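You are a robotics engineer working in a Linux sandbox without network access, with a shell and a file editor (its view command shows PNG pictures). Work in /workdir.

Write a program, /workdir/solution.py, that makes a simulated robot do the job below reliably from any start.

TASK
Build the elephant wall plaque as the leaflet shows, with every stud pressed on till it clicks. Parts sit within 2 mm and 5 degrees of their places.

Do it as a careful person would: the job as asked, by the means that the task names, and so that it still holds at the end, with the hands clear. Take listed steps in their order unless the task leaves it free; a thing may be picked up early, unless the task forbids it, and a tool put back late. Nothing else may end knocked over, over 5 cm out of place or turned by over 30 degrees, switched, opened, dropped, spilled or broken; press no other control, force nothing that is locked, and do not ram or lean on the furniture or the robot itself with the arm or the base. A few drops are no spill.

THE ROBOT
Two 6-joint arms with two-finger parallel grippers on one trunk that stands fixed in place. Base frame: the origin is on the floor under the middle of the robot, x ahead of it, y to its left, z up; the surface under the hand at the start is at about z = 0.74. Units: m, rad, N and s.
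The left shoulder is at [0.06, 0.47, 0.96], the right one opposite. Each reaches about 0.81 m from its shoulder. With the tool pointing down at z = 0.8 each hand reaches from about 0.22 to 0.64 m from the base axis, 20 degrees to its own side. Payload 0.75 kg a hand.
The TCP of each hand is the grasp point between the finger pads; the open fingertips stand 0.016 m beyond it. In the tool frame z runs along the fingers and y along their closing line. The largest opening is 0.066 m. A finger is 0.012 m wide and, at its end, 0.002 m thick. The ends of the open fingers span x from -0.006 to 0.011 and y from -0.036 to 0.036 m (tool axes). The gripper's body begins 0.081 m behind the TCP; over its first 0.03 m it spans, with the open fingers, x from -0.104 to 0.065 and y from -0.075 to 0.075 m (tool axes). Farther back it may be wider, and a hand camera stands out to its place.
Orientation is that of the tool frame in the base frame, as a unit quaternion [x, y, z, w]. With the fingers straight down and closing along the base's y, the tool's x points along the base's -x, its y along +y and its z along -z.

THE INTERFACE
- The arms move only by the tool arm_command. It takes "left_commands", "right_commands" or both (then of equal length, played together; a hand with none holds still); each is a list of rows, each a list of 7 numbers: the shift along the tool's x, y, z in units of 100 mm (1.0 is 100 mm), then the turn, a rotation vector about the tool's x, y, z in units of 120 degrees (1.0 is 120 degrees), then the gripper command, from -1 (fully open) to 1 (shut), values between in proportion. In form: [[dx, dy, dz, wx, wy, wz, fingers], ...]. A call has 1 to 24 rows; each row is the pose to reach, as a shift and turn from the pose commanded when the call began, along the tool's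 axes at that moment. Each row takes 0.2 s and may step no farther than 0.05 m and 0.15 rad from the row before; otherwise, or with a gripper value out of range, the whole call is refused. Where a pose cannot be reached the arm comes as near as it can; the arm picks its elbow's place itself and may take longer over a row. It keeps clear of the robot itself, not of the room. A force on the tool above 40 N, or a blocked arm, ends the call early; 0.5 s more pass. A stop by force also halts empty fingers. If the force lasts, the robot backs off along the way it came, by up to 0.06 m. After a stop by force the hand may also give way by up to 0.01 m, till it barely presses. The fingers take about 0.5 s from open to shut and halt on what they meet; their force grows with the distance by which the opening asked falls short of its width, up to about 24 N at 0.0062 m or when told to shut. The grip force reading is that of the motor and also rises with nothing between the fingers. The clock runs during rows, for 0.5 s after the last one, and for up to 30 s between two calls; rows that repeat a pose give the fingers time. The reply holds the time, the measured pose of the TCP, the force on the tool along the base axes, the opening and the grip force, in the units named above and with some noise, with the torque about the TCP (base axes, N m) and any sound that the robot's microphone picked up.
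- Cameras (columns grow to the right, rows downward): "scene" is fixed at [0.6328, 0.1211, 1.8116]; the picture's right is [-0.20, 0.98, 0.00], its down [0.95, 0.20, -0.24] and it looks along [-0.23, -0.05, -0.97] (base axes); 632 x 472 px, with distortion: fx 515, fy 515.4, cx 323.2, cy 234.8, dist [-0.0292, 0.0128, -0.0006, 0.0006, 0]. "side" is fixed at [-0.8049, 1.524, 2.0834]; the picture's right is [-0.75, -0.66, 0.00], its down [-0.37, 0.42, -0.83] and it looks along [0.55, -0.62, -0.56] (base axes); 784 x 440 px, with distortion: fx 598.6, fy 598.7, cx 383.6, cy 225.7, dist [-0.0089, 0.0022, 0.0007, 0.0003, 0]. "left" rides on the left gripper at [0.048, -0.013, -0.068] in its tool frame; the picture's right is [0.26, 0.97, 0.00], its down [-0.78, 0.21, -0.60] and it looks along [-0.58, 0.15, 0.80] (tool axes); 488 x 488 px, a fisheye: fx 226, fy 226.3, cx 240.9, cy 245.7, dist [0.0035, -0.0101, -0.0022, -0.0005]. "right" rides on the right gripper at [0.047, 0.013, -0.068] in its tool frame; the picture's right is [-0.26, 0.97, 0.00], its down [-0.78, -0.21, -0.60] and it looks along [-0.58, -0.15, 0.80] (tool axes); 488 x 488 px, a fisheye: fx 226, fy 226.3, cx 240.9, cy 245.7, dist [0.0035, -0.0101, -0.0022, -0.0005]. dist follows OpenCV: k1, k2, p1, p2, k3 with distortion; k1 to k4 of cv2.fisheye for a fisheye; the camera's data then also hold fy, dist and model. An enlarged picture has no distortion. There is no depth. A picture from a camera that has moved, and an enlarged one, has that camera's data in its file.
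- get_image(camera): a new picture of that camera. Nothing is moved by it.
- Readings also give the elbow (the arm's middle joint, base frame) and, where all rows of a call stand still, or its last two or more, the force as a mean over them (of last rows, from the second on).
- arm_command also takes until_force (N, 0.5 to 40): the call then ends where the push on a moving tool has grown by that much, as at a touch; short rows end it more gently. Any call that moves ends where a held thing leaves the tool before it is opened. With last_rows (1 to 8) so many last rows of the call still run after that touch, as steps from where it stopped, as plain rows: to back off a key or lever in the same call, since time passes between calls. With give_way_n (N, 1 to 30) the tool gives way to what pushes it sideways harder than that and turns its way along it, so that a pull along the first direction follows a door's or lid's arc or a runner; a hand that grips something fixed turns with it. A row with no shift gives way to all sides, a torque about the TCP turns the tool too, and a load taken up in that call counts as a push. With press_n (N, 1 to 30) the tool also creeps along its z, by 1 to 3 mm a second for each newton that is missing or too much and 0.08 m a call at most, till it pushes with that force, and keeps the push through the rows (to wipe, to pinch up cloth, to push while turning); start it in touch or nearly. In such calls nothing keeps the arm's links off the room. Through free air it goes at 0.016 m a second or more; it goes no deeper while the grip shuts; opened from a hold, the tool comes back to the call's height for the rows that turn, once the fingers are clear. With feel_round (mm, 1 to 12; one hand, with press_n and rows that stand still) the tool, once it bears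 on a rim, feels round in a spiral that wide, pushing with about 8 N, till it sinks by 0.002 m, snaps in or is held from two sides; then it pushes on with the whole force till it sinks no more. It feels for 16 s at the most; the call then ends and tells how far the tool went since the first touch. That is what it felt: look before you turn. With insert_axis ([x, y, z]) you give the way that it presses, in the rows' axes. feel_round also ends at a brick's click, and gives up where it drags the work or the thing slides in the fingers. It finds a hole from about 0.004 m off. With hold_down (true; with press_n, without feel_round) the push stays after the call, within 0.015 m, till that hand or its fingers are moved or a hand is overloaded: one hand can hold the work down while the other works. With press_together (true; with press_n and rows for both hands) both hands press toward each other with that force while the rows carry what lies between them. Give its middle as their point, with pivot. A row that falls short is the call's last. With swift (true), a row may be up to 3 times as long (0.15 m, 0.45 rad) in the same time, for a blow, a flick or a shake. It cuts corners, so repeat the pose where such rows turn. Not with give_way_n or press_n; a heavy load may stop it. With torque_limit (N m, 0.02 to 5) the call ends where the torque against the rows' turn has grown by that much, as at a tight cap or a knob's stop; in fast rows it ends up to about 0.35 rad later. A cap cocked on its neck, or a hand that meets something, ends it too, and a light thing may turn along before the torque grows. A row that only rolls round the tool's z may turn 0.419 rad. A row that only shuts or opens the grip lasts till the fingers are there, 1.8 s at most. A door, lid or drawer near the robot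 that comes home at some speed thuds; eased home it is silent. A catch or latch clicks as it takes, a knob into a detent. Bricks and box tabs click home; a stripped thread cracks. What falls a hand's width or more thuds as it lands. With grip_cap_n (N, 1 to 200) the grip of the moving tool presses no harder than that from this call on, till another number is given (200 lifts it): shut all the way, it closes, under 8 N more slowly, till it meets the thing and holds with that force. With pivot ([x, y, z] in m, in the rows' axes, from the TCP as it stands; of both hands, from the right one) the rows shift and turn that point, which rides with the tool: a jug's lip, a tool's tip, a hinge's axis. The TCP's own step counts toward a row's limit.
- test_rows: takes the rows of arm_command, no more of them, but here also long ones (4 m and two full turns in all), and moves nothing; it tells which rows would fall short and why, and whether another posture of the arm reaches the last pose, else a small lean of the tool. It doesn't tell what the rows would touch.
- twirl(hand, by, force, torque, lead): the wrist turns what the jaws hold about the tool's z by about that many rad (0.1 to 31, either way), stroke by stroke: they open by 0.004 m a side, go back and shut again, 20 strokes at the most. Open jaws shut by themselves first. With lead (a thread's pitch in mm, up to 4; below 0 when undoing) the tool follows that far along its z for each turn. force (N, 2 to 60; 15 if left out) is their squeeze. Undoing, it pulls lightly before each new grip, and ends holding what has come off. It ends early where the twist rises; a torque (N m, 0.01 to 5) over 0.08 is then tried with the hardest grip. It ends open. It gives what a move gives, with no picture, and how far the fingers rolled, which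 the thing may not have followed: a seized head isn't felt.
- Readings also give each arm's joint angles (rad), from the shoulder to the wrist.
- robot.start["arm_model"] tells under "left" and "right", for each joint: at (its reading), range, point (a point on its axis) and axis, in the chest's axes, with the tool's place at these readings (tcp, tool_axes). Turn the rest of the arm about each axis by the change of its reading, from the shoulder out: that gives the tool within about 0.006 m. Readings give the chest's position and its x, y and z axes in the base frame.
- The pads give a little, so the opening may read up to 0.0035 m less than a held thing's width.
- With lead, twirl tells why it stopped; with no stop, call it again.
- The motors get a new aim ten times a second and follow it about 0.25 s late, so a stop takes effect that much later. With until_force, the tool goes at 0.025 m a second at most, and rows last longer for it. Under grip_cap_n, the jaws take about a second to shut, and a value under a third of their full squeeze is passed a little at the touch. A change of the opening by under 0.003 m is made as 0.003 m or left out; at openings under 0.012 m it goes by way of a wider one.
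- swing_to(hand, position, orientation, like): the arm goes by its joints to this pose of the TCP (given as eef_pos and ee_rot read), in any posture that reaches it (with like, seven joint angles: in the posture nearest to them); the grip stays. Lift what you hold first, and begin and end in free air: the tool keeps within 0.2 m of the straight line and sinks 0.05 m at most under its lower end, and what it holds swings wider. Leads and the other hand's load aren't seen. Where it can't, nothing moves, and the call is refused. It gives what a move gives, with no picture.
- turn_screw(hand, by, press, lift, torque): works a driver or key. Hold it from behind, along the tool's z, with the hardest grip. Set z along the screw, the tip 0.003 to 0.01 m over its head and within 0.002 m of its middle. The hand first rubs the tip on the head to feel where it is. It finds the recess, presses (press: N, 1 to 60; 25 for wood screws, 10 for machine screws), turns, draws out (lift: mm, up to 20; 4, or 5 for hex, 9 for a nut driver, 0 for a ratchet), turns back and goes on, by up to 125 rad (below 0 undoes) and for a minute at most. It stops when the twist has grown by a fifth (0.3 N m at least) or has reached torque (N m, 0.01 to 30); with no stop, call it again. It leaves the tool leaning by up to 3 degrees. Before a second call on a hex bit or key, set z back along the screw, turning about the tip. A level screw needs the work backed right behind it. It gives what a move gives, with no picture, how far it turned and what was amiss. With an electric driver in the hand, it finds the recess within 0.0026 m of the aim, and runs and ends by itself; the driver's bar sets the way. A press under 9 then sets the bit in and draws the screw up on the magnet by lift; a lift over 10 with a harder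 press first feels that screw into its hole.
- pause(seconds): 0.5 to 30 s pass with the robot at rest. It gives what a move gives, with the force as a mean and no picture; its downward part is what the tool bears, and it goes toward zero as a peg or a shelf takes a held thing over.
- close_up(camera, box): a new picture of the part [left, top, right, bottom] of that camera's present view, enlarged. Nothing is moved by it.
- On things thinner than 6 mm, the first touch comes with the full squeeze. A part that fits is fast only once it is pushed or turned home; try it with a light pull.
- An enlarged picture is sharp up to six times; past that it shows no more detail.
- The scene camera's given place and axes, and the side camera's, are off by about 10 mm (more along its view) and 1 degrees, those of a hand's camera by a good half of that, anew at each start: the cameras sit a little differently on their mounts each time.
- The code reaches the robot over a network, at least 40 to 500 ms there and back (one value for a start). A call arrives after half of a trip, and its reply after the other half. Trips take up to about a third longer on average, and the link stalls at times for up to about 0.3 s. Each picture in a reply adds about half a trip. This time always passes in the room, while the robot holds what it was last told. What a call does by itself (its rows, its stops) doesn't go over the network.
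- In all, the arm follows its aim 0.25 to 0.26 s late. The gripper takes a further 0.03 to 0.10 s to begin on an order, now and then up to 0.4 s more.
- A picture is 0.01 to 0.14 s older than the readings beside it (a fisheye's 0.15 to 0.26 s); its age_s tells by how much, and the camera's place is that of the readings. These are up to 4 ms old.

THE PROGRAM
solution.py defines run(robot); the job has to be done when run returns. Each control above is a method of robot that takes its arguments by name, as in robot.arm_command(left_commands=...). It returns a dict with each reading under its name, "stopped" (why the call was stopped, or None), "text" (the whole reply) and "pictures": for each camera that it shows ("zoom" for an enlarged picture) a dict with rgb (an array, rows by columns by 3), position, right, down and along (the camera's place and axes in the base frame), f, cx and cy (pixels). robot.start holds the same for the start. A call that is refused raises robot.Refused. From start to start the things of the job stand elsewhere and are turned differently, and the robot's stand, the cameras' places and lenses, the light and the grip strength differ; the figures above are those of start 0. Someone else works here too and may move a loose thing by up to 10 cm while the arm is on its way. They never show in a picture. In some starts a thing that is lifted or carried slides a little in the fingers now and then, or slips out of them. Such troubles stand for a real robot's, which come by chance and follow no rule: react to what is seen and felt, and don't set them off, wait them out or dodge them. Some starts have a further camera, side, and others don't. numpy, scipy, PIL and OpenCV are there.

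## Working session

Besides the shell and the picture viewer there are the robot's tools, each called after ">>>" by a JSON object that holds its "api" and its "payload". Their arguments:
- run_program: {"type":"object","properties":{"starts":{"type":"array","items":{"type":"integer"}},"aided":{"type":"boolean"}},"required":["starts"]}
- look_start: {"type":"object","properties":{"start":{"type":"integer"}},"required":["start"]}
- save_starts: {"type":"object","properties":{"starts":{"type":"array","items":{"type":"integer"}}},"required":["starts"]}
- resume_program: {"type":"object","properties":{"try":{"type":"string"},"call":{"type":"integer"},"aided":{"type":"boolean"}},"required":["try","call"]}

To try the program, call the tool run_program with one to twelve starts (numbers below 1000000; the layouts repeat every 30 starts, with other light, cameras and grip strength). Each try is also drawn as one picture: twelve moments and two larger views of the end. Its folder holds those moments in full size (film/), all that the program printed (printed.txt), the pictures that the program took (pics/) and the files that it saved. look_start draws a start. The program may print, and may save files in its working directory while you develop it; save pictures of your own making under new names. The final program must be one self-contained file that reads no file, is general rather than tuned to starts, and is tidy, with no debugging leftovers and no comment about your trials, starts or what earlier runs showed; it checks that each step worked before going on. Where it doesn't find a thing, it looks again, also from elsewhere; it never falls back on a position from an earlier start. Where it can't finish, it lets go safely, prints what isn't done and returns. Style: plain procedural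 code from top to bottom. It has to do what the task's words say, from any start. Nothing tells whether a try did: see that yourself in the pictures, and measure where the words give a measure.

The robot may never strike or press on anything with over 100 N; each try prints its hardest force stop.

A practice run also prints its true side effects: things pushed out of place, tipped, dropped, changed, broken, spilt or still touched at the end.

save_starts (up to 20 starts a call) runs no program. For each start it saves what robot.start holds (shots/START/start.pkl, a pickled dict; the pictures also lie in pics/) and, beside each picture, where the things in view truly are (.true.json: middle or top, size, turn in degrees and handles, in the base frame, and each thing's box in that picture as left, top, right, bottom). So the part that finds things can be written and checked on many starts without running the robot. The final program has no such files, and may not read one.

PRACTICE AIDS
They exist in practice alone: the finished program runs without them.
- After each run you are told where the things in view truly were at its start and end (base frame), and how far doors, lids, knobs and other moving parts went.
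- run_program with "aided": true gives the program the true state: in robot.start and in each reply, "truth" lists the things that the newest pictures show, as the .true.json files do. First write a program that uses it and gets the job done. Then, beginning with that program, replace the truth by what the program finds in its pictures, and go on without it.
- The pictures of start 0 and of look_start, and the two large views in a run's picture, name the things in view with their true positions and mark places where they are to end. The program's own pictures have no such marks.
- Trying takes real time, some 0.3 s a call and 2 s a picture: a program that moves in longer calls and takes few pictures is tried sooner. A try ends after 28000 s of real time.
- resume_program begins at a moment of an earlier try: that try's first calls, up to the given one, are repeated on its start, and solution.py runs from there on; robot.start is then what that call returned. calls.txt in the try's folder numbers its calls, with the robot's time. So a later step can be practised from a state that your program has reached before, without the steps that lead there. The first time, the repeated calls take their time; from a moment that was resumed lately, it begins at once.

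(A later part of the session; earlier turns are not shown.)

```bash
cd /workdir; cat src/s0_head.py src/s1_models.py src/s2_vision.py
```

```text
"""Builds the elephant wall plaque: ten flat parts go over the pins, then ten studs are pressed on.

Lengths are in mm and poses are 4 x 4 matrices.  Every thing has its own frame on its top face, z up.
The hand cameras measure each thing by its printed marks, and the hand is steered by what they see.
"""
import cv2
import numpy as np
from numpy.linalg import inv, norm
from scipy.optimize import least_squares
from scipy.spatial.transform import Rotation


# ---------------------------------------------------------------- small geometry

def pose(rotation=np.eye(3), place=(0, 0, 0)):
    result = np.eye(4)
    result[:3, :3], result[:3, 3] = rotation, place
    return result


def twist(v):
    """The pose of a shift v[:3] and a rotation vector v[3:]."""
    return pose(Rotation.from_rotvec(v[3:6]).as_matrix(), v[:3])


def untwist(T):
    return np.r_[T[:3, 3], Rotation.from_matrix(T[:3, :3]).as_rotvec()]


def flat(x=0, y=0, z=0, yaw=0):
    return twist(np.array([x, y, z, 0, 0, yaw], float))


def yaw_of(T):
    return np.arctan2(T[1, 0], T[0, 0])


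def tilt_of(T):
    return np.arccos(np.clip(T[2, 2], -1, 1))


def carry(T, points):
    return np.asarray(points, float) @ T[:3, :3].T + T[:3, 3]


def raised(T, height):
    return flat(z=height) @ T


def lifted(points, z=0.0):
    points = np.asarray(points, float)
    return np.concatenate([points, np.full(points.shape[:-1] + (1,), z)], -1)


def polygon(text):
    return np.array(text.replace(",", " ").split(), float).reshape(-1, 2)


def circle(centre, radius, count=32):
    angles = np.arange(count) * 2 * np.pi / count
    return np.add(centre, radius * np.c_[np.cos(angles), np.sin(angles)])


def box(x0, y0, x1, y1):
    return np.array([[x0, y0], [x1, y0], [x1, y1], [x0, y1]], float)


def walk(shape, step, first=0.5):
    """Points evenly spread round a closed polygon, with the normals there."""
    edges = np.roll(shape, -1, 0) - shape
    lengths = norm(edges, axis=1)
    ends = np.cumsum(lengths)
    count = max(4, round(ends[-1] / step))
    at = (np.arange(count) + first) * ends[-1] / count
    k = np.searchsorted(ends, at)
    along = edges[k] / lengths[k, None]
    return shape[k] + along * (at - ends[k] + lengths[k])[:, None], along[:, ::-1] * [1, -1]


# ---------------------------------------------------------------- the kit

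# The dark line that is printed just inside the edge of each part, and the other marks on the top faces.
BODY = polygon("""
    -86.9,17.4 -85.9,19.9 -84.3,21.7 -83,22.4 -79.7,23.6 -74.7,24.2 -64.8,24.4 -58.3,25 -34.5,28.2 -21,29.6
    -18.7,28.7 25.2,28.6 27.5,30 34.5,29.2 41.3,27.8 46.6,26.2 53.1,23.5 59.5,19.4 68.6,14.5 73.4,11.3 76,8.8
    78.2,5.6 80.8,-0.6 87.3,-22.7 87,-28 83.2,-24.3 77.8,-6.5 74.9,2.1 72,6.5 68.9,8.8 67.5,8.2 68.2,4.3
    68.9,-1.5 69,-6.3 67.6,-18.3 64.3,-15.7 61.3,-14 58,-12.9 53.5,-12.8 49,-14.3 45.5,-16.8 43,-20 41.3,-24.6
    33.3,-24.6 31.3,-20.6 28.6,-17.7 25,-15.7 20.1,-14.6 16.4,-15 11.5,-17.1 8.1,-20.3 5.6,-24.9 -8.3,-25.1
    -10.8,-20.4 -13.9,-17.2 -19,-14.9 -23.4,-14.6 -27.3,-15.5 -30.9,-17.4 -33.9,-20.4 -36.4,-25.6 -46,-25.6
    -48.6,-20.5 -52.4,-16.9 -58.5,-14.5 -62.6,-14.7 -65.6,-15.5 -69,-17.5 -72.2,-20.6 -77.6,-17.4 -81.3,-14.3
    -83.7,-10.6 -85.3,-6.9 -86.6,-0.7 -87.4,13.8""")
LEG = polygon("""
    -10.8,27.7 -9.7,31.1 -7.8,33.6 -5.1,35.7 -1.7,36.8 1.6,36.8 5.1,35.7 7.8,33.6 9.6,31.3 10.8,27.9 10.9,24.3
    9.9,-13 10.9,-36 -13.9,-36 -13.9,-31.2 -10,-24.2 -8.9,-8.3 -10.9,25.7""")
TRUNK = polygon("""
    -40.5,27 -36.5,34.4 -32.6,38.4 -29.5,39.8 -25.2,39.4 -21,37.2 -18.1,34.6 -15.4,31.2 -13.4,27.7 -12.2,23.7
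    -11.2,9.6 -9.7,-4.9 -8.8,-8.9 -6.1,-13.5 -3.3,-16.6 0.4,-19 6.2,-14.6 13.5,-7 20.4,3.7 23.4,6.7 27.4,8.3
    30.5,8.5 34.4,7.5 37.4,5.1 39.3,2.6 40.4,-1.7 39.7,-6.5 33.9,-18 30.4,-24 25.8,-29.8 20.7,-33.7 14.7,-36.9
    9.4,-38.9 3.3,-39.9 -3.4,-39.2 -9.5,-36.2 -14.4,-32.2 -18.3,-27.6 -20.9,-23.7 -23.4,-18.5 -25,-12.7
    -25.6,-6.6 -25.8,12.1 -25.2,21.8 -25.8,24.8 -28.5,28.7 -33.3,23.9 -35.4,22.7 -37.6,22.7 -39.8,24.3""")
HOWDAH = polygon("""
    -21.9,-25.4 -21.9,-3.1 -24.4,-1.1 -23.7,2 -21.3,5.6 -18.6,8.6 -15.2,11.8 -9.4,16.2 -3.1,19.2 -3.4,22.5
    -2.4,24.1 0,25.1 2.4,24.1 3.4,22.5 3.1,19.2 9.4,16.2 15.2,11.8 18.6,8.6 21.3,5.6 23.7,2 24.4,-1.1 21.9,-3.1
    21.9,-25.4""")
HOWDAH_DOTS = polygon("""
    -19.2,-3.5 -19.2,-12.3 -19.2,-16.8 -19.2,-21.3 -16.1,-22.6 -11.6,-22.6 -7.2,-22.6 -2.8,-22.6 1.7,-22.6
    6.1,-22.6 10.6,-22.6 15,-22.6 19.3,-22.4 19.3,-18 19.2,-13.5 19.2,-4.6 20.6,-0.6 19.9,2.8 17,6.3 13.8,9.3
    10.4,12.2 6.7,14.5 2.6,16.4 -1.6,17 -5.6,15.1 -9.4,12.8 -12.9,10.1 -16.2,7.1 -19.2,3.8 -21.5,0.1""")
HEAD = polygon("""
    -28.4,6.6 -27.4,12.3 -26.5,16 -24.6,20.1 -22.8,22.3 -20.9,24 -17.4,26.2 -13.5,27.6 -8.9,28.8 -1.4,29.2
    7,28.1 12.1,26.2 16,24.1 18.9,21.4 22.1,17.2 24.1,13.7 25.8,9.7 27.4,4.7 28.1,0.8 28.5,-4.4 28.2,-9.8
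    27.1,-14.7 25.5,-18.3 22.8,-21.1 18.9,-23.5 14.6,-25.3 10.1,-26.7 2.3,-28.6 -3.4,-29.1 -9.3,-28.9
    -13.1,-27.7 -16,-25.9 -18.9,-23.2 -22.4,-18.3 -25.6,-12 -27.4,-5.9 -28.5,1.4""")
TUSK = polygon("""
    -23.6,-15.1 -22.6,-14.6 -11.6,-18.8 -2.4,-19.4 -1,-20.5 -1,-22.5 -2.1,-24.7 -4,-25.9 -7.5,-25.9 -12.2,-24.8
    -14.9,-23.5 -19.6,-19.7""")
CAP = polygon("""
    -23.6,20.8 -15.6,24.8 -5.9,28.1 1.8,28.5 4.6,27.9 6.4,26.4 5.9,25 3,22.8 -0.3,21 -4.9,19.3 -12.3,18.6
    -21.7,19.2""")
CLOTH = polygon("""
    -29.7,-17.3 -27.2,18.7 -26.3,20.1 -24.6,20.9 24.6,20.9 26.3,20.1 27.2,18.7 29.7,-17.3 29.4,-19.2 28.1,-20.6
    26.2,-21 -26.2,-21 -28.1,-20.6 -29.4,-19.2""")
CLOTH_BAND = polygon("-27.4,-18.7 -24.9,18.6 24.9,18.6 27.4,-18.7")
CLOTH_FLOWER = polygon("""
    0,16 -1.9,15.4 -3.8,13.5 -6.2,13 -7.6,11.9 -8.3,10 -7.7,6.9 -8.3,4.4 -7.9,2.6 -6.9,1.3 -3.7,0.3 -2.3,-1.2
    0,-2.2 2.3,-1.2 3.7,0.3 6.9,1.3 7.9,2.6 8.3,4.4 7.7,6.9 8.3,10 7.6,11.9 6.2,13 3.8,13.5 1.9,15.4""")
EAR = polygon("""
    -18.8,6.3 -18.5,10.6 -18,13.6 -16.6,17.1 -15,19.9 -12.2,23.1 -9.5,25.2 -6.1,26.4 -3.5,26.5 -0.4,26.3
    4.4,25.2 7.3,24.1 9.8,22.7 12.5,20.1 15,16.8 17,12.5 18.4,7.5 18.8,2.6 18.2,-2.6 16.1,-10.3 14.1,-14.8
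    11.6,-18.1 8.1,-21.9 3.2,-25.5 0.1,-26.5 -2.6,-26.2 -5.4,-24.5 -8.5,-21.7 -11.9,-17.7 -14,-14.2 -15.5,-11.3
    -16.8,-7.6 -18.3,-1.3""")
EAR_LINE = polygon("""
    -16,6.2 -15.7,10 -15.2,13.1 -13.6,16.8 -12.1,19 -10.1,21.2 -7,23.2 -5.3,23.5 0,23.3 5,21.9 8.3,20.1
    10.6,17.8 12.5,15.4 15.1,9.5 15.7,6.4 16,2.5 15.2,-2.5 14.1,-7.1 11.5,-13.4 9.5,-16.4 6.7,-19.1 3.3,-21.9
    1.4,-23 0,-23.5 -1.8,-23.3 -3.8,-22 -6.3,-19.8 -10.2,-15.4 -13.1,-9.5 -14.3,-6.1 -15.4,-1.3""")
PETAL = polygon("0,6 1.4,6.7 3.6,8.7 5.1,12.7 4.4,14 2.7,15.7 0,17 -2.7,15.7 -4.4,14 -5.1,12.7 -3.6,8.7 -1.4,6.7")

ORANGE, RED, YELLOW, PINK = (175, 87, 45), (145, 50, 43), (185, 147, 30), (165, 69, 93)
WHITE, INK, TEAL, GREEN, WOOD = (195, 195, 195), (45, 28, 22), (45, 110, 105), (42, 97, 58), (135, 110, 78)
BRASS, BLACK = (150, 112, 42), (30, 30, 30)
THICK = 10.0        # of every flat part
RIM = 0.9           # from the dark line to the edge


def part(colour, line, holes, bore, marks=()):
    """A mark is (colour, polygon, width of its stroke or 0 if it is filled)."""
    marks = list(marks) + [(INK, line, 0.55)] + [(INK, circle(hole, bore), 0) for hole in holes]
    points, outward = walk(line if cv2.contourArea(line.astype(np.float32), True) > 0 else line[::-1], 2.0)
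    edge = points + RIM * outward
    return {"colour": colour, "line": line, "holes": np.array(holes), "marks": marks, "step": 1.0, "grain": 0.05,
            "edge": edge, "thick": THICK, "rims": np.array([lifted(edge), lifted(edge, -THICK)]),
            "outward": lifted(outward)}


def stud(colour, radius, thick, bevel, inlay=0):
    """A round stud with a bevelled top, which may bear a disc of another colour."""
    round_ = circle((0, 0), 1, 48)
    rims = np.array([lifted(round_ * (radius - bevel)), lifted(round_ * radius, -bevel), lifted(round_ * radius, -thick)])
    outward, rings = lifted(round_), list(rims)
    if inlay:
        rings.append(lifted(round_ * inlay))
        rims = np.concatenate([rims, np.tile(rings[-1], (3, 1, 1))], 1)
        outward = np.vstack([outward, -outward])
    return {"colour": colour, "edge": round_ * radius, "thick": thick, "rims": rims, "outward": outward,
            "sites": np.vstack(rings), "normals": np.tile(lifted(round_), (len(rings), 1)),
            "holes": np.zeros((1, 2)), "radius": radius, "inlay": inlay}


def plaque():
    corners = ((140, 96), (-140, 96), (-140, -96), (140, -96))
    band = np.vstack([circle(corner, 4)[np.arange(8 * k, 8 * k + 9) % 32] for k, corner in enumerate(corners)])
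    dots, across = walk(np.roll(band, -9, 0), 7.0227, first=0.931)
    marks = [(RED, band, 3.3), (GREEN, box(-70.2, -91.3, 136, -89.1), 0)]
    for centre in ((118, 74), (-118, -74)):
        shapes = [(TEAL, carry(flat(*centre, 0, k * np.pi / 4), lifted(PETAL))[:, :2]) for k in range(8)]
        for colour, shape in shapes + [(YELLOW, circle(centre, 5))]:
            marks += [(colour, shape, 0), (INK, shape, 0.45)]
    return {"colour": WHITE, "around": WOOD, "line": box(-148, -104, 148, 104), "marks": marks, "step": 3.0,
            "edge": box(-148, -104, 148, 104), "grain": 0.1, "dots": (dots, across[:, ::-1] * [1, -1])}


KIT = {
    "plaque": plaque(),
    "body": part(ORANGE, BODY, [(-74.23, 17.13), (-73.24, -2.83), (-16.32, -0.94), (21.64, -1.01)], 3.3,
                 [(INK, circle((86.4, -28.6), 5.2), 0)]),
    "leg": part(ORANGE, LEG, [(0, 26), (0, -18)], 3.3),
    "trunk": part(ORANGE, TRUNK, [(-16.38, -12.28), (29.57, -0.36)], 3.3),
    "howdah": part(RED, HOWDAH, [(0, -0.5), (0, -17.5)], 3.25,
                   [(YELLOW, circle(dot, 0.85), 0) for dot in HOWDAH_DOTS] + [(YELLOW, box(-21.6, -10.2, 21.6, -8.65), 0)]),
    "head": part(ORANGE, HEAD, [(-13.45, 9.22), (16.54, 7.22), (17.56, -12.73)], 3.43,
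                 [(RED, CAP, 0), (WHITE, TUSK, 0), (INK, TUSK, 0.5),
                  (WHITE, circle((-13.5, 9.2), 8.5), 0), (INK, circle((-13.5, 9.2), 8.5), 0.5)]),
    "cloth": part(YELLOW, CLOTH, [(-19, -7), (19, -7)], 3.37,
                  [(RED, CLOTH_BAND, 2.0), (GREEN, CLOTH_FLOWER, 0), (YELLOW, circle((0, 6.93), 3.8), 0),
                   (RED, circle((0, 6.93), 2.6), 0)]),
    "ear": part(PINK, EAR, [(-5.08, 10.38), (-4.1, -9.6)], 3.5, [(WHITE, EAR_LINE, 0.5)]),
    "yellow stud": stud(YELLOW, 10.0, 10.7, 1.22, 3.45),
    "mirror stud": stud(BRASS, 8.03, 10.7, 1.22, 5.76),
    "black stud": stud(BLACK, 6.5, 10.7, 1.22),
    "pin": stud(WOOD, 2.95, 17, 1.0),
}


# The plaque's pins: x, y and height.
PINS = {
    "trunk": (-114, 14, 16.6), "eye": (-68, 26, 26.8), "upper neck": (-38, 24, 37), "lower neck": (-37, 4, 29.4),
    "front back": (20, 6, 26.8), "rear back": (58, 6, 26.8), "roof": (39, 64, 16.6), "seat": (39, 47, 9),
    "hip 1": (-24, -22, 9), "hip 2": (14, -22, 9), "hip 3": (56, -22, 9), "hip 4": (92, -20, 9),
    "foot 1": (-30.88, -65.46, 16.6), "foot 2": (12.46, -65.97, 16.6),
    "foot 3": (57.54, -65.97, 16.6), "foot 4": (99.64, -63.33, 16.6),
}
LAYER = 10.1

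# The leaflet's steps in their order: the kind of thing, the layers below it and the pins for its holes.
STEPS = (
    [("body", 0, ["upper neck", "lower neck", "front back", "rear back"])]
    + [("leg", 0, [f"hip {k}", f"foot {k}"]) for k in (1, 2, 3, 4)]
    + [("howdah", 0, ["roof", "seat"]), ("trunk", 0, ["trunk", "eye"])]
    + [("cloth", 1, ["front back", "rear back"]), ("head", 1, ["eye", "upper neck", "lower neck"])]
    + [("ear", 2, ["upper neck", "lower neck"])]
    + [("yellow stud", 1, [f"foot {k}"]) for k in (1, 2, 3, 4)]
    + [("mirror stud", 1, ["trunk"]), ("mirror stud", 3, ["upper neck"]), ("mirror stud", 1, ["roof"])]
    + [("mirror stud", 2, ["front back"]), ("mirror stud", 2, ["rear back"]), ("black stud", 2, ["eye"])]
)


def place_of(kind, layers, pins):
    """The pose on the plaque that puts a thing's holes over these pins."""
    holes, spots = KIT[kind]["holes"] @ [1, 1j], np.array([PINS[pin][:2] for pin in pins]) @ [1, 1j]
    yaw = np.angle(np.vdot(holes - holes.mean(), spots - spots.mean()))
    middle = spots.mean() - holes.mean() * np.exp(1j * yaw)
    return flat(middle.real, middle.imag, layers * LAYER + KIT[kind]["thick"] + 0.5 * ("radius" in KIT[kind]), yaw)

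# ---------------------------------------------------------------- measuring in pictures

BLURS = 0.1 * 2 ** (np.arange(14) / 2)      # the blurs (mm) at which a model's profiles are kept
SPACINGS = 0.05 + 0.5 * BLURS               # the spacing of a profile's samples at each blur
HALF = 6                                    # a profile has this many samples to each side
WINDOW = np.hanning(2 * HALF + 5)[2:-2] / np.hanning(2 * HALF + 5)[2:-2].sum()


def project(picture, points):
    """Pixels of points given in the camera's frame."""
    x, y, z = np.moveaxis(points, -1, 0)
    k = picture.get("dist")
    if picture.get("model") == "fisheye":
        r = np.hypot(x, y) + 1e-9
        t = np.arctan2(r, z)
        scale = t * (1 + k[0] * t ** 2 + k[1] * t ** 4 + k[2] * t ** 6 + k[3] * t ** 8) / r
        scale = np.where(t < 1.3, scale, 1e3)
    else:
        scale = 1 / np.maximum(z, 1e-3)
        if k is not None:
            r2 = np.minimum((x * x + y * y) * scale ** 2, 1.5)
            scale = scale * (1 + k[0] * r2 + k[1] * r2 ** 2)
    pixels = np.stack([x * scale * picture["f"] + picture["cx"],
                       y * scale * picture.get("fy", picture["f"]) + picture["cy"]], -1)
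    return np.clip(pixels - 0.25 * (picture.get("model") == "fisheye"), -9999, 9999)


def within(picture, pixels, margin=2):
    height, width = picture["rgb"].shape[:2]
    inside = (pixels > margin).all(-1) & (pixels[..., 0] < width - 1 - margin) & (pixels[..., 1] < height - 1 - margin)
    if picture.get("model") == "fisheye":
        inside &= norm(pixels - [width / 2, height / 2], axis=-1) < 0.485 * width
    return inside


def sample(image, pixels):
    return cv2.remap(image, pixels.astype(np.float32), None, cv2.INTER_CUBIC, borderMode=cv2.BORDER_REPLICATE)


def blurred(picture, blur):
    if blur not in picture:
        picture[blur] = cv2.GaussianBlur(picture["rgb"].astype(np.float32), (0, 0), blur)
    return picture[blur]


def prepare(model):
    """Paints a model and keeps, for sites along all its marks, the colour profile across the mark."""
    grain, low = model["grain"], model["line"].min(0) - 30
    width, height = np.ceil((np.ptp(model["line"], axis=0) + 60) / grain).astype(int)
    canvas = np.full((height, width, 3), model.get("around", model["colour"]), np.uint8)
    dots, lengthwise = model.get("dots", (np.zeros((0, 2)), np.zeros((0, 2))))
    for colour, shape, stroke in ([(model["colour"], model["line"], 0)] + model["marks"]
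                                  + [(YELLOW, circle(dot, 1.0), 0) for dot in dots]):
        corners = [np.round((shape - low) / grain * 16).astype(np.int32)]
        if stroke:
            cv2.polylines(canvas, corners, True, colour, round(stroke / grain) - 1, cv2.LINE_8, 4)
        else:
            cv2.fillPoly(canvas, corners, colour, cv2.LINE_8, 4)
    sites, normals = [], []
    for colour, shape, stroke in model["marks"]:
        points, across = walk(shape, model["step"])
        for side in ((-0.5, 0.5) if stroke > 1 else (0,)):
            sites.append(points + side * stroke * across)
            normals.append(across)
    sites, first = np.unique(np.vstack(sites), axis=0, return_index=True)
    normals = np.vstack([np.vstack(normals)[first], lengthwise, lengthwise])
    repeating = np.arange(len(normals)) >= len(sites)
    sites = np.vstack([sites, dots - lengthwise, dots + lengthwise])
    profiles, channels = [], []
    for blur, step in zip(BLURS, SPACINGS):
        while blur > 3 * grain:
            canvas, grain = cv2.pyrDown(canvas), 2 * grain
        offsets = np.arange(-HALF, HALF + 1) * step
        image = cv2.GaussianBlur(canvas, (0, 0), 0.95 * blur / grain)
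        cuts = sample(image, (sites[:, None] + offsets[:, None] * normals[:, None] - low) / grain).astype(float)
        cuts -= np.einsum("nlc,l->nc", cuts, WINDOW)[:, None]
        channels.append(np.einsum("nlc,l->nc", cuts ** 2, WINDOW).argmax(1))
        profiles.append(cuts[np.arange(len(sites)), :, channels[-1]])
    model.update(sites=lifted(sites), normals=lifted(normals), repeating=repeating,
                 profiles=np.array(profiles), channels=np.array(channels))


def match(model, picture, T, blur, reach):
    """Slides each site's profile along its normal.  T is the model's pose in the camera's frame."""
    sites, normals = model["sites"], model["normals"]
    pixels, size = pixel_sizes(picture, T, sites, normals)
    level = np.round(2 * np.log2(np.maximum(size, 1e-3) * np.hypot(blur, 1.0) / BLURS[0])).astype(int)
    aliased = model["repeating"] & ((reach > 4) | (level > 6))
    use = np.flatnonzero(within(picture, pixels, 5) & (level < len(BLURS)) & ~aliased)
    level = np.maximum(level[use], 0)
    template = model["profiles"][level, use]
    contrast = np.sqrt(template ** 2 @ WINDOW)
    keep = contrast > 4
    use, level, template, contrast = use[keep], level[keep], template[keep], contrast[keep]
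    if len(use) < 8:
        return None
    sites, normals, step = sites[use], normals[use], SPACINGS[level]
    offsets = np.arange(-HALF - reach, HALF + reach + 1) * step[:, None]
    pixels = project(picture, carry(T, sites[:, None] + offsets[..., None] * normals[:, None]))
    cuts = sample(blurred(picture, blur), pixels)[np.arange(len(use)), :, model["channels"][level, use]]
    cuts = np.lib.stride_tricks.sliding_window_view(cuts, 2 * HALF + 1, axis=1)
    spread = np.maximum(cuts ** 2 @ WINDOW - (cuts @ WINDOW) ** 2, 0) + (0.12 * contrast[:, None]) ** 2 + 1
    scores = np.einsum("nkl,nl->nk", cuts, template * WINDOW) / np.sqrt(spread) / contrast[:, None]
    scores *= within(picture, pixels[:, HALF:-HALF], 4)
    return {"use": use, "scores": scores, "step": step, "size": size[use], "slopes": slopes(T, sites, normals)}


def likeness(picture, colour):
    """How well each pixel has this hue, from 0 (grey, or another hue) to 1.  For black: how dark it is."""
    if colour not in picture:
        rgb = blurred(picture, 0.5) + 1
        if colour == BLACK:
            like = 1.25 - rgb.max(-1) / np.percentile(rgb.max(-1), 70) * 1.25
        else:
            hue = np.divide(colour, sum(colour))
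            like = 1 - norm(rgb / rgb.sum(-1, keepdims=True) - hue, axis=-1) / norm(hue - 1 / 3)
        picture[colour] = np.clip(like, 0, 1).astype(np.float32)
    return picture[colour]


def match_outline(model, picture, T, blur, reach):
    """Seeks the edge of a thing's colour: at its top or at its foot, whichever the camera sees outermost."""
    eye, rims, normals = inv(T)[:3, 3], model["rims"], model["outward"]
    seen = (rims - eye) * eye[2] / (eye[2] - rims[..., 2:])
    sites = rims[(seen * normals).sum(-1).argmax(0), np.arange(len(normals))]
    pixels, size = pixel_sizes(picture, T, sites, normals)
    use = np.flatnonzero(within(picture, pixels, 5) & (size < 5))
    if len(use) < 8:
        return None
    sites, normals, size = sites[use], normals[use], size[use]
    step = np.maximum(size, 0.15) * blur / 2
    offsets = np.arange(-3 - reach, 4 + reach) * step[:, None]
    pixels = project(picture, carry(T, sites[:, None] + offsets[..., None] * normals[:, None]))
    cuts = sample(likeness(picture, model["colour"]), pixels)
    fall = np.lib.stride_tricks.sliding_window_view(cuts, 7, axis=1) @ np.array([2, 3, 2, 0, -2, -3, -2]) / 7
    ground = cuts.min(1, keepdims=True).clip(0, 0.45)
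    scores = np.tanh(3.5 * fall / (1 - ground)) * within(picture, pixels[:, 3:-3], 4)
    return {"use": use, "scores": scores, "step": step, "size": size, "slopes": slopes(T, sites, normals)}


def match_rings(model, picture, T, blur, reach):
    """Seeks a stud's rings as steps of any colour: its sides mirror what is round it."""
    sites, normals, eye = model["sites"], model["normals"], inv(T)[:3, 3]
    pixels, size = pixel_sizes(picture, T, sites, normals)
    facing = ((eye - sites) * normals).sum(1) / (eye[2] - sites[:, 2])
    use = np.flatnonzero(within(picture, pixels, 5) & (size < 1) & (facing > np.where(sites[:, 2] < -5, 0.06, -0.7)))
    if len(use) < 8:
        return None
    sites, normals, step = sites[use], normals[use], size[use] * blur / 2
    offsets = np.arange(-3 - reach, 4 + reach) * step[:, None]
    pixels = project(picture, carry(T, sites[:, None] + offsets[..., None] * normals[:, None]))
    cuts = np.sqrt(np.maximum(sample(blurred(picture, blur), pixels), 0) + 8)
    fall = norm(np.lib.stride_tricks.sliding_window_view(cuts, 7, axis=1) @ np.array([1, 2, 2, 0, -2, -2, -1]) / 5, axis=-1)
    scores = fall / (fall + 0.06) * within(picture, pixels[:, 3:-3], 4)
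    return {"use": use, "scores": scores, "step": step, "size": size[use], "slopes": slopes(T, sites, normals)}


def pixel_sizes(picture, T, sites, normals):
    """The sites' pixels, and how many mm along each normal a pixel spans."""
    pixels = project(picture, carry(T, sites))
    across = project(picture, carry(T, sites + 0.1 * normals)) - pixels
    along = project(picture, carry(T, sites + 0.1 * np.cross(normals, (0, 0, 1)))) - pixels
    return pixels, 0.1 * norm(along, axis=1) / (np.abs(across[:, 0] * along[:, 1] - across[:, 1] * along[:, 0]) + 1e-9)


def slopes(T, sites, normals):
    """How far each site seems to move along its normal for a small twist of the model."""
    rays = sites - inv(T)[:3, 3]
    pull = normals.copy()
    pull[:, 2] = -(normals * rays).sum(1) / rays[:, 2]
    return np.c_[pull, np.cross(sites, pull)]


def peaks(found, nearness):
    """The offset (mm) and the score of each site's best match, near ones preferred."""
    scores = found["scores"]
    reach = scores.shape[1] // 2
    left, middle, right = scores[:, :-2], scores[:, 1:-1], scores[:, 2:]
    merit = np.where((middle >= left) & (middle >= right), middle, -1) - nearness * np.abs(np.arange(1 - reach, reach))
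    rows, best = np.arange(len(scores)), merit.argmax(1)
    a, b, c = left[rows, best], middle[rows, best], right[rows, best]
    offset = best + 1 - reach + np.clip(0.5 * (a - c) / np.minimum(a - 2 * b + c, -1e-6), -0.5, 0.5)
    return offset * found["step"], np.where(merit[rows, best] > -1, b, 0)


def refine(model, pictures, T, stages, prior=None, matcher=match):
    """Fits a model's pose to a picture, or to a list of them.  A stage is (blur, reach).

    prior is (pose, the spread of each part of a twist from it).  The result has the pose T, the number
    and share of the sites that agree with it, and its covariance."""
    pictures = pictures if isinstance(pictures, list) else [pictures]
    fit = {"T": T, "count": 0, "share": 0.0, "cov": np.eye(6) * 1e4}
    for blur, reach in stages:
        found = [f for f in (matcher(model, picture, inv(picture["pose"]) @ T, blur, reach) for picture in pictures) if f]
        if not found:
            return dict(fit, count=0, share=0.0)
        offset, score = np.hstack([peaks(f, 0.15 / reach) for f in found])
        unit = np.concatenate([np.maximum(f["size"] * np.hypot(blur, 1), 0.12) for f in found])
        rows, offset = np.vstack([f["slopes"] for f in found]) / unit[:, None], offset / unit
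        trust = np.clip((score - 0.55) / 0.35, 0, 1)
        stiff = 1 / np.square(prior[1] if prior else (50, 50, 50, 0.3, 0.3, 0.3))
        home = untwist(inv(T) @ prior[0]) if prior else np.zeros(6)
        change = np.zeros(6)
        for scale in np.geomspace(0.4 * reach, 0.35, 8):
            weight = trust / (1 + ((offset - rows @ change) / scale) ** 2 / 2) ** 2
            normal = rows.T @ (rows * weight[:, None]) + np.diag(stiff)
            change = np.linalg.solve(normal, rows.T @ (weight * offset) + stiff * home)
        T = T @ twist(change)
        good = (np.abs(offset - rows @ change) < 0.8) & (score > 0.7)
        fit = {"T": T, "count": int(good.sum()), "share": good.mean(), "cov": inv(normal)}
        fit["good"] = np.concatenate([f["use"] for f in found])[good]  #D
    return fit


def most(fits):
    return max(fits, key=lambda fit: fit["count"])
```

```bash
cd /workdir; cat src/s3_kin.py src/s4_move.py
```

```text
# ---------------------------------------------------------------- the arms' geometry

JOINTS = [0, 1, 3, 4, 5, 6]             # the third of the seven readings is no joint
DOWN = np.diag([-1.0, 1.0, -1.0])       # the tool pointing down, its camera toward the robot
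TIP = np.array([1.5, 0, 16])            # midway between the fingers' ends, in the tool frame
WRIST = np.array([0, 0, -200])
STIFFNESS = np.array([43, 265, 227, 10.4, 37, 10.4]) * 1000     # of the joints, in N mm a radian
STRETCH = 592                           # the farthest the wrist goes from the shoulder
BEND = 0.3                              # the least it is bent


def read_chain(start, hand):
    """An arm's joints and tool as the robot tells them."""
    model = start["arm_model"][hand]
    chest = pose(np.array(start["chest axes"]).T, 1000 * np.array(start["chest position"]))
    axes = np.array(model["axis"])[JOINTS] @ chest[:3, :3].T
    tool = pose(Rotation.from_matrix(np.array(model["tool_axes"]).T).as_matrix(), 1000 * np.array(model["tcp"]))
    return {"at": np.array(model["at"])[JOINTS], "range": np.array(model["range"])[JOINTS],
            "points": carry(chest, 1000 * np.array(model["point"])[JOINTS]),
            "axes": axes / norm(axes, axis=1)[:, None], "tool": chest @ tool}


def read_tool(reply, hand):
    return pose(Rotation.from_quat(reply[hand + "_ee_rot"]).as_matrix(), 1000 * np.array(reply[hand + "_eef_pos"]))


def read_camera(picture):
    axes = np.array([picture["right"], picture["down"], picture["along"]]).T
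    return pose(Rotation.from_matrix(axes).as_matrix(), 1000 * np.array(picture["position"]))


def forward(chain, q):
    """The tool's pose at joint angles q, and the 6 x 6 Jacobian of its shift and turn."""
    T, points, axes = np.eye(4), np.zeros((6, 3)), np.zeros((6, 3))
    for k in range(6):
        points[k], axes[k] = carry(T, chain["points"][k]), T[:3, :3] @ chain["axes"][k]
        turn = cv2.Rodrigues(chain["axes"][k] * (q[k] - chain["at"][k]))[0]
        T = T @ pose(turn, chain["points"][k] - turn @ chain["points"][k])
    T = T @ chain["tool"]
    return T, np.vstack([np.cross(axes, T[:3, 3] - points).T, axes.T])


def gap(T, goal):
    """The shift and the turn, both along the base's axes, that lead from T to goal."""
    return np.r_[goal[:3, 3] - T[:3, 3], Rotation.from_matrix(goal[:3, :3] @ T[:3, :3].T).as_rotvec()]


def solve(chain, goal, q):
    """The joint angles near q that bring the tool to goal."""
    for _ in range(20):
        T, jacobian = forward(chain, q)
        step = np.linalg.solve(jacobian.T @ jacobian + 1e-5 * np.eye(6), jacobian.T @ gap(T, goal))
        q = q + step / max(1, np.abs(step).max() / 0.3)
        if np.abs(step).max() < 1e-5:
            break
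    return q


def stretch(chain, T):
    return norm(carry(T, WRIST) - chain["points"][1])


def drawn_in(chain, T, limit=STRETCH):
    """The pose, shifted level toward the shoulder if the wrist would be farther from it than limit."""
    out = carry(T, WRIST) - chain["points"][1]
    share = min(1, np.sqrt(max(limit ** 2 - out[2] ** 2, 1)) / norm(out[:2]))
    return flat(*(share - 1) * out[:2]) @ T


def wrist_bends(chain, poses):
    """For poses of the tool: the forearm's direction, the elbow's axis and how far the wrist bends down about it."""
    out = poses[:, :3, :3] @ WRIST + poses[:, :3, 3] - chain["points"][1]
    bearing = np.arctan2(out[:, 1], out[:, 0])
    slope = np.arctan2(out[:, 2], norm(out[:, :2], axis=1)) - np.arccos(np.minimum(norm(out, axis=1), 600) / 606)
    forearm = np.c_[np.cos(bearing) * np.cos(slope), np.sin(bearing) * np.cos(slope), np.sin(slope)]
    hinge, along = np.c_[-np.sin(bearing), np.cos(bearing), 0 * bearing], poses[:, :3, 2]
    return forearm, hinge, np.arctan2((np.cross(forearm, along) * hinge).sum(1), (forearm * along).sum(1))


def kept_bent(chain, T):
    """The pose, tipped inward where the wrist would be so straight that it might flip over."""
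    _, hinge, bend = wrist_bends(chain, T[None])
    return pose(cv2.Rodrigues(hinge[0] * max(0, BEND - bend[0]))[0] @ T[:3, :3], T[:3, 3])


def upper_arm(out):
    """The shoulder's angle that puts the wrist at out from it, with the elbow up."""
    rise = np.arctan2(out[..., 2], norm(out[..., :2], axis=-1))
    return np.pi / 2 - 0.197 - rise - np.arccos(np.minimum(norm(out, axis=-1), 600) / 606)


def posture(chain, goal):
    """The joint angles for a pose, elbow up and wrist bent down."""
    out = carry(goal, WRIST) - chain["points"][1]
    bearing, sign = np.arctan2(out[1], out[0]), np.sign(chain["axes"][0, 2])
    shoulder, elbow = upper_arm(out), 2 * np.arccos(min(norm(out), 600) / 606) + 0.197
    roll = bearing - np.arctan2(-goal[0, 1], goal[1, 1])
    q = solve(chain, goal, np.array([sign * bearing, shoulder, elbow, 0, np.pi - shoulder - elbow, sign * roll]))
    return np.r_[q[:5], (q[5] + np.pi) % (2 * np.pi) - np.pi]


def line(chain, q, goal):
    """Joint angles along a straight line to goal.  The tool turns about the vertical, so its load stays level."""
    start, change = forward(chain, q)[0], posture(chain, kept_bent(chain, goal)) - q
    turn = goal[:3, :3] @ start[:3, :3].T
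    spin = np.arctan2(turn[1, 0] - turn[0, 1], turn[0, 0] + turn[1, 1])
    spin += 2 * np.pi * np.round((np.sign(chain["axes"][0, 2]) * (change[0] - change[5]) - spin) / (2 * np.pi))
    lean = Rotation.from_matrix(flat(yaw=-spin)[:3, :3] @ turn).as_rotvec()
    shift = goal[:3, 3] - start[:3, 3]
    count = int(max(np.hypot(spin, norm(lean)) / 0.11, norm(shift) / 25)) + 1
    path = []
    for share in np.arange(1, count + 1) / count:
        rotation = flat(yaw=share * spin)[:3, :3] @ cv2.Rodrigues(share * lean)[0] @ start[:3, :3]
        T = kept_bent(chain, pose(rotation, start[:3, 3] + share * shift))
        q = solve(chain, drawn_in(chain, T, STRETCH + 6), q)
        path.append(q)
    return path


def leaning(place, yaw=0, lean=0):
    """The tool at a place, turned by yaw.  A lean above 0 points it outward and lowers the camera's side."""
    return flat(*place, yaw) @ twist(np.array([0, 0, 0, 0, -lean, 0])) @ pose(DOWN)


# ---------------------------------------------------------------- moving

ARMS = {}       # for each hand: its chain as told and as calibrated, its camera, its readings and its last command
SHUNNED = {}    # for a kind of thing and a hand: an added cost for each grasp, after a trouble
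WORK = {
    "plaque": None,             # its pose
    "loose": [],                # the things that are yet to be fitted
    "fitted": [],               # kinds and their places on the plaque
    "clicks": 0,                # how many were heard
    "doubt": None,              # a place that needs another look
    "tried": [],                # places where the held thing couldn't be laid down
    "missed": [],               # things that a close look didn't bear out
    "slides": [],               # how far the hands have slid the plaque, each time
}


def set_up(robot):
    for hand in ("left", "right"):
        chain = read_chain(robot.start, hand)
        mount = inv(read_tool(robot.start, hand)) @ read_camera(robot.start["pictures"][hand])
        ARMS[hand] = {"hand": hand, "told": chain, "true": chain, "mount": mount, "camera": mount,
                      "lens": robot.start["pictures"][hand], "opening": 66, "way": np.zeros(6), "load": None, "thing": None}
    note(robot.start)
    for arm in ARMS.values():
        arm["aim"] = arm["q"] + sag(arm, arm["q"])[0]
    for model in KIT.values():
        if "marks" in model:
            prepare(model)


def note(reply):
    """Keeps a reply's readings.  The joint angles are coarse, so the tool's pose is blended into them."""
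    for hand, arm in ARMS.items():
        q = np.array(reply[hand + "_joint angles"])[JOINTS]
        T, jacobian = forward(arm["told"], q)
        weights = 0.0007 / np.repeat([0.1, 0.0008], 3)
        rows, misses = jacobian * weights[:, None], gap(T, read_tool(reply, hand)) * weights
        arm["q"] = q + np.linalg.solve(rows.T @ rows + np.eye(6), rows.T @ misses)
        arm["width"], arm["push"] = 1000 * reply[hand + "_gripper_width"], reply[hand + "_ft_force"][2]
    WORK["clicks"] += any(sound in str(reply.get("heard", "")) for sound in ("snap", "click"))
    if reply.get("heard"): dbg("HEARD", reply["heard"])  #D


def tool(arm):
    return forward(arm["true"], arm["q"])[0]


def sag(arm, q):
    """How far each joint's command has to lie beyond q for the arm's weight, and how far for its friction."""
    lever = -forward(arm["told"], q)[1][2, 1] / 500
    return (np.array([0, 9.8 - 29.4 * lever, -9, 0, 0, 0]) / 1000,
            np.array([5.5, 15.2 * lever - 2.8, 7, 2, 2.5, 4.5]) / 1000)


def play(robot, arm, aims):
    """Sends joint commands as rows, split where a step would be too long.  Returns the last reply."""
    path = [arm["aim"]]
    for aim in aims:
        step = gap(forward(arm["told"], path[-1])[0], forward(arm["told"], aim)[0])
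        path += list(np.linspace(path[-1], aim, int(max(norm(step[:3]) / 42, norm(step[3:]) / 0.135)) + 2)[1:])
    for first in range(1, len(path), 24):
        base = inv(forward(arm["told"], arm["aim"])[0])
        steps = [untwist(base @ forward(arm["told"], aim)[0]) for aim in path[first:first + 24]]
        rows = [np.round(np.r_[v[:3] / 100, v[3:] / np.radians(120), 1 - arm["opening"] / 33], 5).tolist() for v in steps]
        reply = robot.arm_command(**{arm["hand"] + "_commands": rows})
        note(reply)
        arm["aim"] = arm["q"] if reply["stopped"] else path[first:first + 24][-1]
        if any("out of reach" in key for key in reply):
            arm["aim"], reply = arm["q"] + sag(arm, arm["q"])[0], dict(reply, stopped="it is out of reach")
        if reply["stopped"]:
            dbg("STOPPED", reply["stopped"])  #D
            break
    return reply


def move(robot, arm, *goals, rest=3):
    """Takes the tool along straight lines through these poses, and lets it come to rest."""
    path, aims = [arm["q"]], []
    for goal in goals:
        path += line(arm["true"], path[-1], goal)
    for before, q in zip(path, path[1:]):
        arm["way"] = np.clip(arm["way"] + (q - before) / 0.002, -1, 1)
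        weight, friction = sag(arm, q)
        aims.append(q + weight + arm["way"] * friction)
    stopped = play(robot, arm, aims + aims[-1:] * rest)["stopped"]
    if stopped or np.abs(arm["q"] - path[-1]).max() > 0.3:
        raise RuntimeError(f"the {arm['hand']} arm didn't get to its goal ({stopped or 'it went astray'})")
    if rest:
        weight, friction = sag(arm, arm["q"])
        slack = np.clip(arm["aim"] - arm["q"] - weight, -friction - 0.008, friction + 0.008)
        arm["aim"] = arm["q"] + weight + 0.6 * slack + 0.4 * arm["way"] * friction


def nudge(robot, arm, shift):
    """Shifts the command without any turn, which the arm follows most truly."""
    count = int(norm(shift) / 8) + 1
    start = forward(arm["told"], arm["aim"])[0]
    shift = start[:3, :3] @ forward(arm["true"], arm["aim"])[0][:3, :3].T @ shift
    aims = [solve(arm["told"], flat(*shift * (k + 1) / count) @ start, arm["aim"]) for k in range(count)]
    return play(robot, arm, aims + aims[-1:])


def ease(robot, arm):
    """Takes the push off whatever the tool bears on."""
    play(robot, arm, [arm["q"] + sag(arm, arm["q"])[0]] * 2)


def grip(robot, arm, opening):
    arm["opening"] = np.clip(opening, 0, 66)
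    return play(robot, arm, [arm["aim"]] * 3)


def sink(robot, arm, goal, point, gates, room, force=7, skid=np.inf):
    """Lowers the tool to goal, or till the push reads force (N) or makes it skid.  Returns the height that is left.

    It steers a point that rides with the tool.  A gate is a height at which something could be met;
    there the point has to be in line to within room."""
    waits = []
    for _ in range(48):
        T, jacobian = forward(arm["true"], arm["q"])
        miss = carry(goal, point) - carry(T, point)
        height, miss = -miss[2], miss * [1, 1, 0]
        TRACE.append("%.1f/%.1f/%.0f" % (height, norm(miss), arm["push"]))  #D
        if height < 0.7 or arm["push"] > force + max(0, stretch(arm["true"], T) - 520) / 25:
            break
        if arm["push"] > 5.5 and norm(miss) > skid and height < max(gates):
            break
        if gates and height < max(gates) - 2:
            miss = miss * max(0, 1 - 0.4 / (norm(miss) + 1e-9))
        gate = max([gate for gate in gates if gate < height + 1], default=None)
        if gate is None:
            drop = min(height + 0.3, np.clip(stretch(arm["true"], T) / 70, 3.5, 7) if arm["push"] < 5 else 3)
        elif height > gate + 5:
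            drop = min(height - gate - 3.5, 7)
        elif norm(miss) > room and waits.count(gate) < 9:
            drop, waits = 0.4 * (height > gate + 1.6), waits + [gate]
        else:
            drop = min(max(height - gate, 0) + 3, height + 0.3)
        across = jacobian[:3, 0] / norm(jacobian[:3, 0])
        shift = np.clip(0.45 * miss, -3, 3) - [0, 0, drop]
        if abs(miss @ across) > 0.25:
            way = np.sign(miss @ across)
            shift += (way - arm["way"][0]) * 0.0039 * jacobian[:3, 0]
            arm["way"][0] = way
        if nudge(robot, arm, shift)["stopped"]:
            raise RuntimeError(f"the {arm['hand']} arm was stopped on its way down")
    dbg("sink s%.0f" % stretch(arm["true"], tool(arm)), " ".join(TRACE)); TRACE.clear()  #D
    return height


def bearing_on(arm, point, forces):
    """How far beyond its place each soft joint has to be commanded for these forces at a point of the tool."""
    T, jacobian = forward(arm["true"], arm["q"])
    return np.asarray(forces) @ (jacobian[:3] + np.cross(jacobian[3:].T, T[:3, :3] @ point).T) / STIFFNESS


def wriggle(robot, arm, point):
    """Bears lightly on a point of the tool and leans to all sides, so that a hole slips over its pin's bevel."""
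    slack = arm["q"] + sag(arm, arm["q"])[0]
    leans = np.vstack([circle((0, 0), 1.6, 14), np.zeros((2, 2))])
    before = carry(tool(arm), point)  #D
    play(robot, arm, list(slack + bearing_on(arm, point, lifted(leans, -10))))
    dbg("wriggle", carry(tool(arm), point) - before, arm["push"])  #D


def press(robot, arm, point, force, depth):
    """Pushes a point of the tool straight down, harder each time, till a click, this force (N) or this depth."""
    clicks, start, slack, sunk = WORK["clicks"], tool(arm), arm["aim"] - arm["q"], 0
    for push in np.arange(4, force + 8, 4):
        aim = solve(arm["true"], raised(start, -sunk), arm["q"]) + slack + bearing_on(arm, point, (0, 0, -push))
        reply = play(robot, arm, [aim] * 2)
        sunk = carry(start, point)[2] - carry(tool(arm), point)[2]
        TRACE.append("%.1f(%.1f,%.1f)%.0fN" % (sunk, *(carry(tool(arm), point) - carry(start, point))[:2], arm["push"]))  #D
        if reply["stopped"] or WORK["clicks"] > clicks or arm["push"] > force or sunk > depth:
            break
    dbg("press", " ".join(TRACE)); TRACE.clear()  #D
    ease(robot, arm)


def drag(robot, arm, shift):
    """Moves the tool level in small steps, with whatever it bears on."""
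    goal = flat(*shift, -0.3) @ tool(arm)
    for _ in range(24):
        miss = gap(tool(arm), goal)[:3]
        TRACE.append("%s%.0f" % (miss.round(), arm["push"]))  #D
        if miss[:2] @ shift < 2 * norm(shift) or nudge(robot, arm, np.clip(0.7 * miss, -4, 4))["stopped"]:
            break
    dbg("drag", " ".join(TRACE)); TRACE.clear()  #D


def travel(robot, arm, goal, rest=3):
    """Goes up, across and down to goal.  A wide turn is made over the near half of the table."""
    start, stops = tool(arm), []
    wide = norm(gap(start, goal)[3:]) > 0.5
    for T in (start, goal):
        T = raised(T, max(0, WORK["plaque"][2, 3] + 62 - carry(T, TIP)[2]))
        stops.append([T, flat(x=(np.clip(T[0, 3], 285, WORK["plaque"][0, 3] - 20) - T[0, 3]) * wide) @ T])
    way = [start] + stops[0] + stops[1][::-1] + [goal]
    move(robot, arm, *[T for before, T in zip(way, way[1:]) if T is goal or norm(gap(before, T)) > 2], rest=rest)


def flipped(arm):
    return arm["q"][4] < 0 or abs(arm["q"][3]) > 2 or tool(arm)[2, 2] > -0.4


def park(robot, arm):
    """Takes a hand up and back to its own side, out of the other's way.  A wrist that has flipped is swung back."""
    home = leaning(arm["told"]["points"][1] * [1, 0.9, 0] + [240, 0, 950])
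    if flipped(arm):
        nudge(robot, arm, np.array([0, 0, 100]))
        note(robot.swing_to(hand=arm["hand"], position=(home[:3, 3] / 1000).tolist(), orientation=[0, 1, 0, 0],
                            like=np.insert(posture(arm["told"], home), 2, 0).tolist()))
        arm["aim"] = posture(arm["told"], home)
    elif norm(gap(tool(arm), home)[:3]) > 30:
        if WORK["plaque"] is None:
            move(robot, arm, home, rest=0)
        else:
            travel(robot, arm, home, rest=0)


def take_turn(robot, arm):
    for other in ARMS.values():
        if other is not arm:
            park(robot, other)
```

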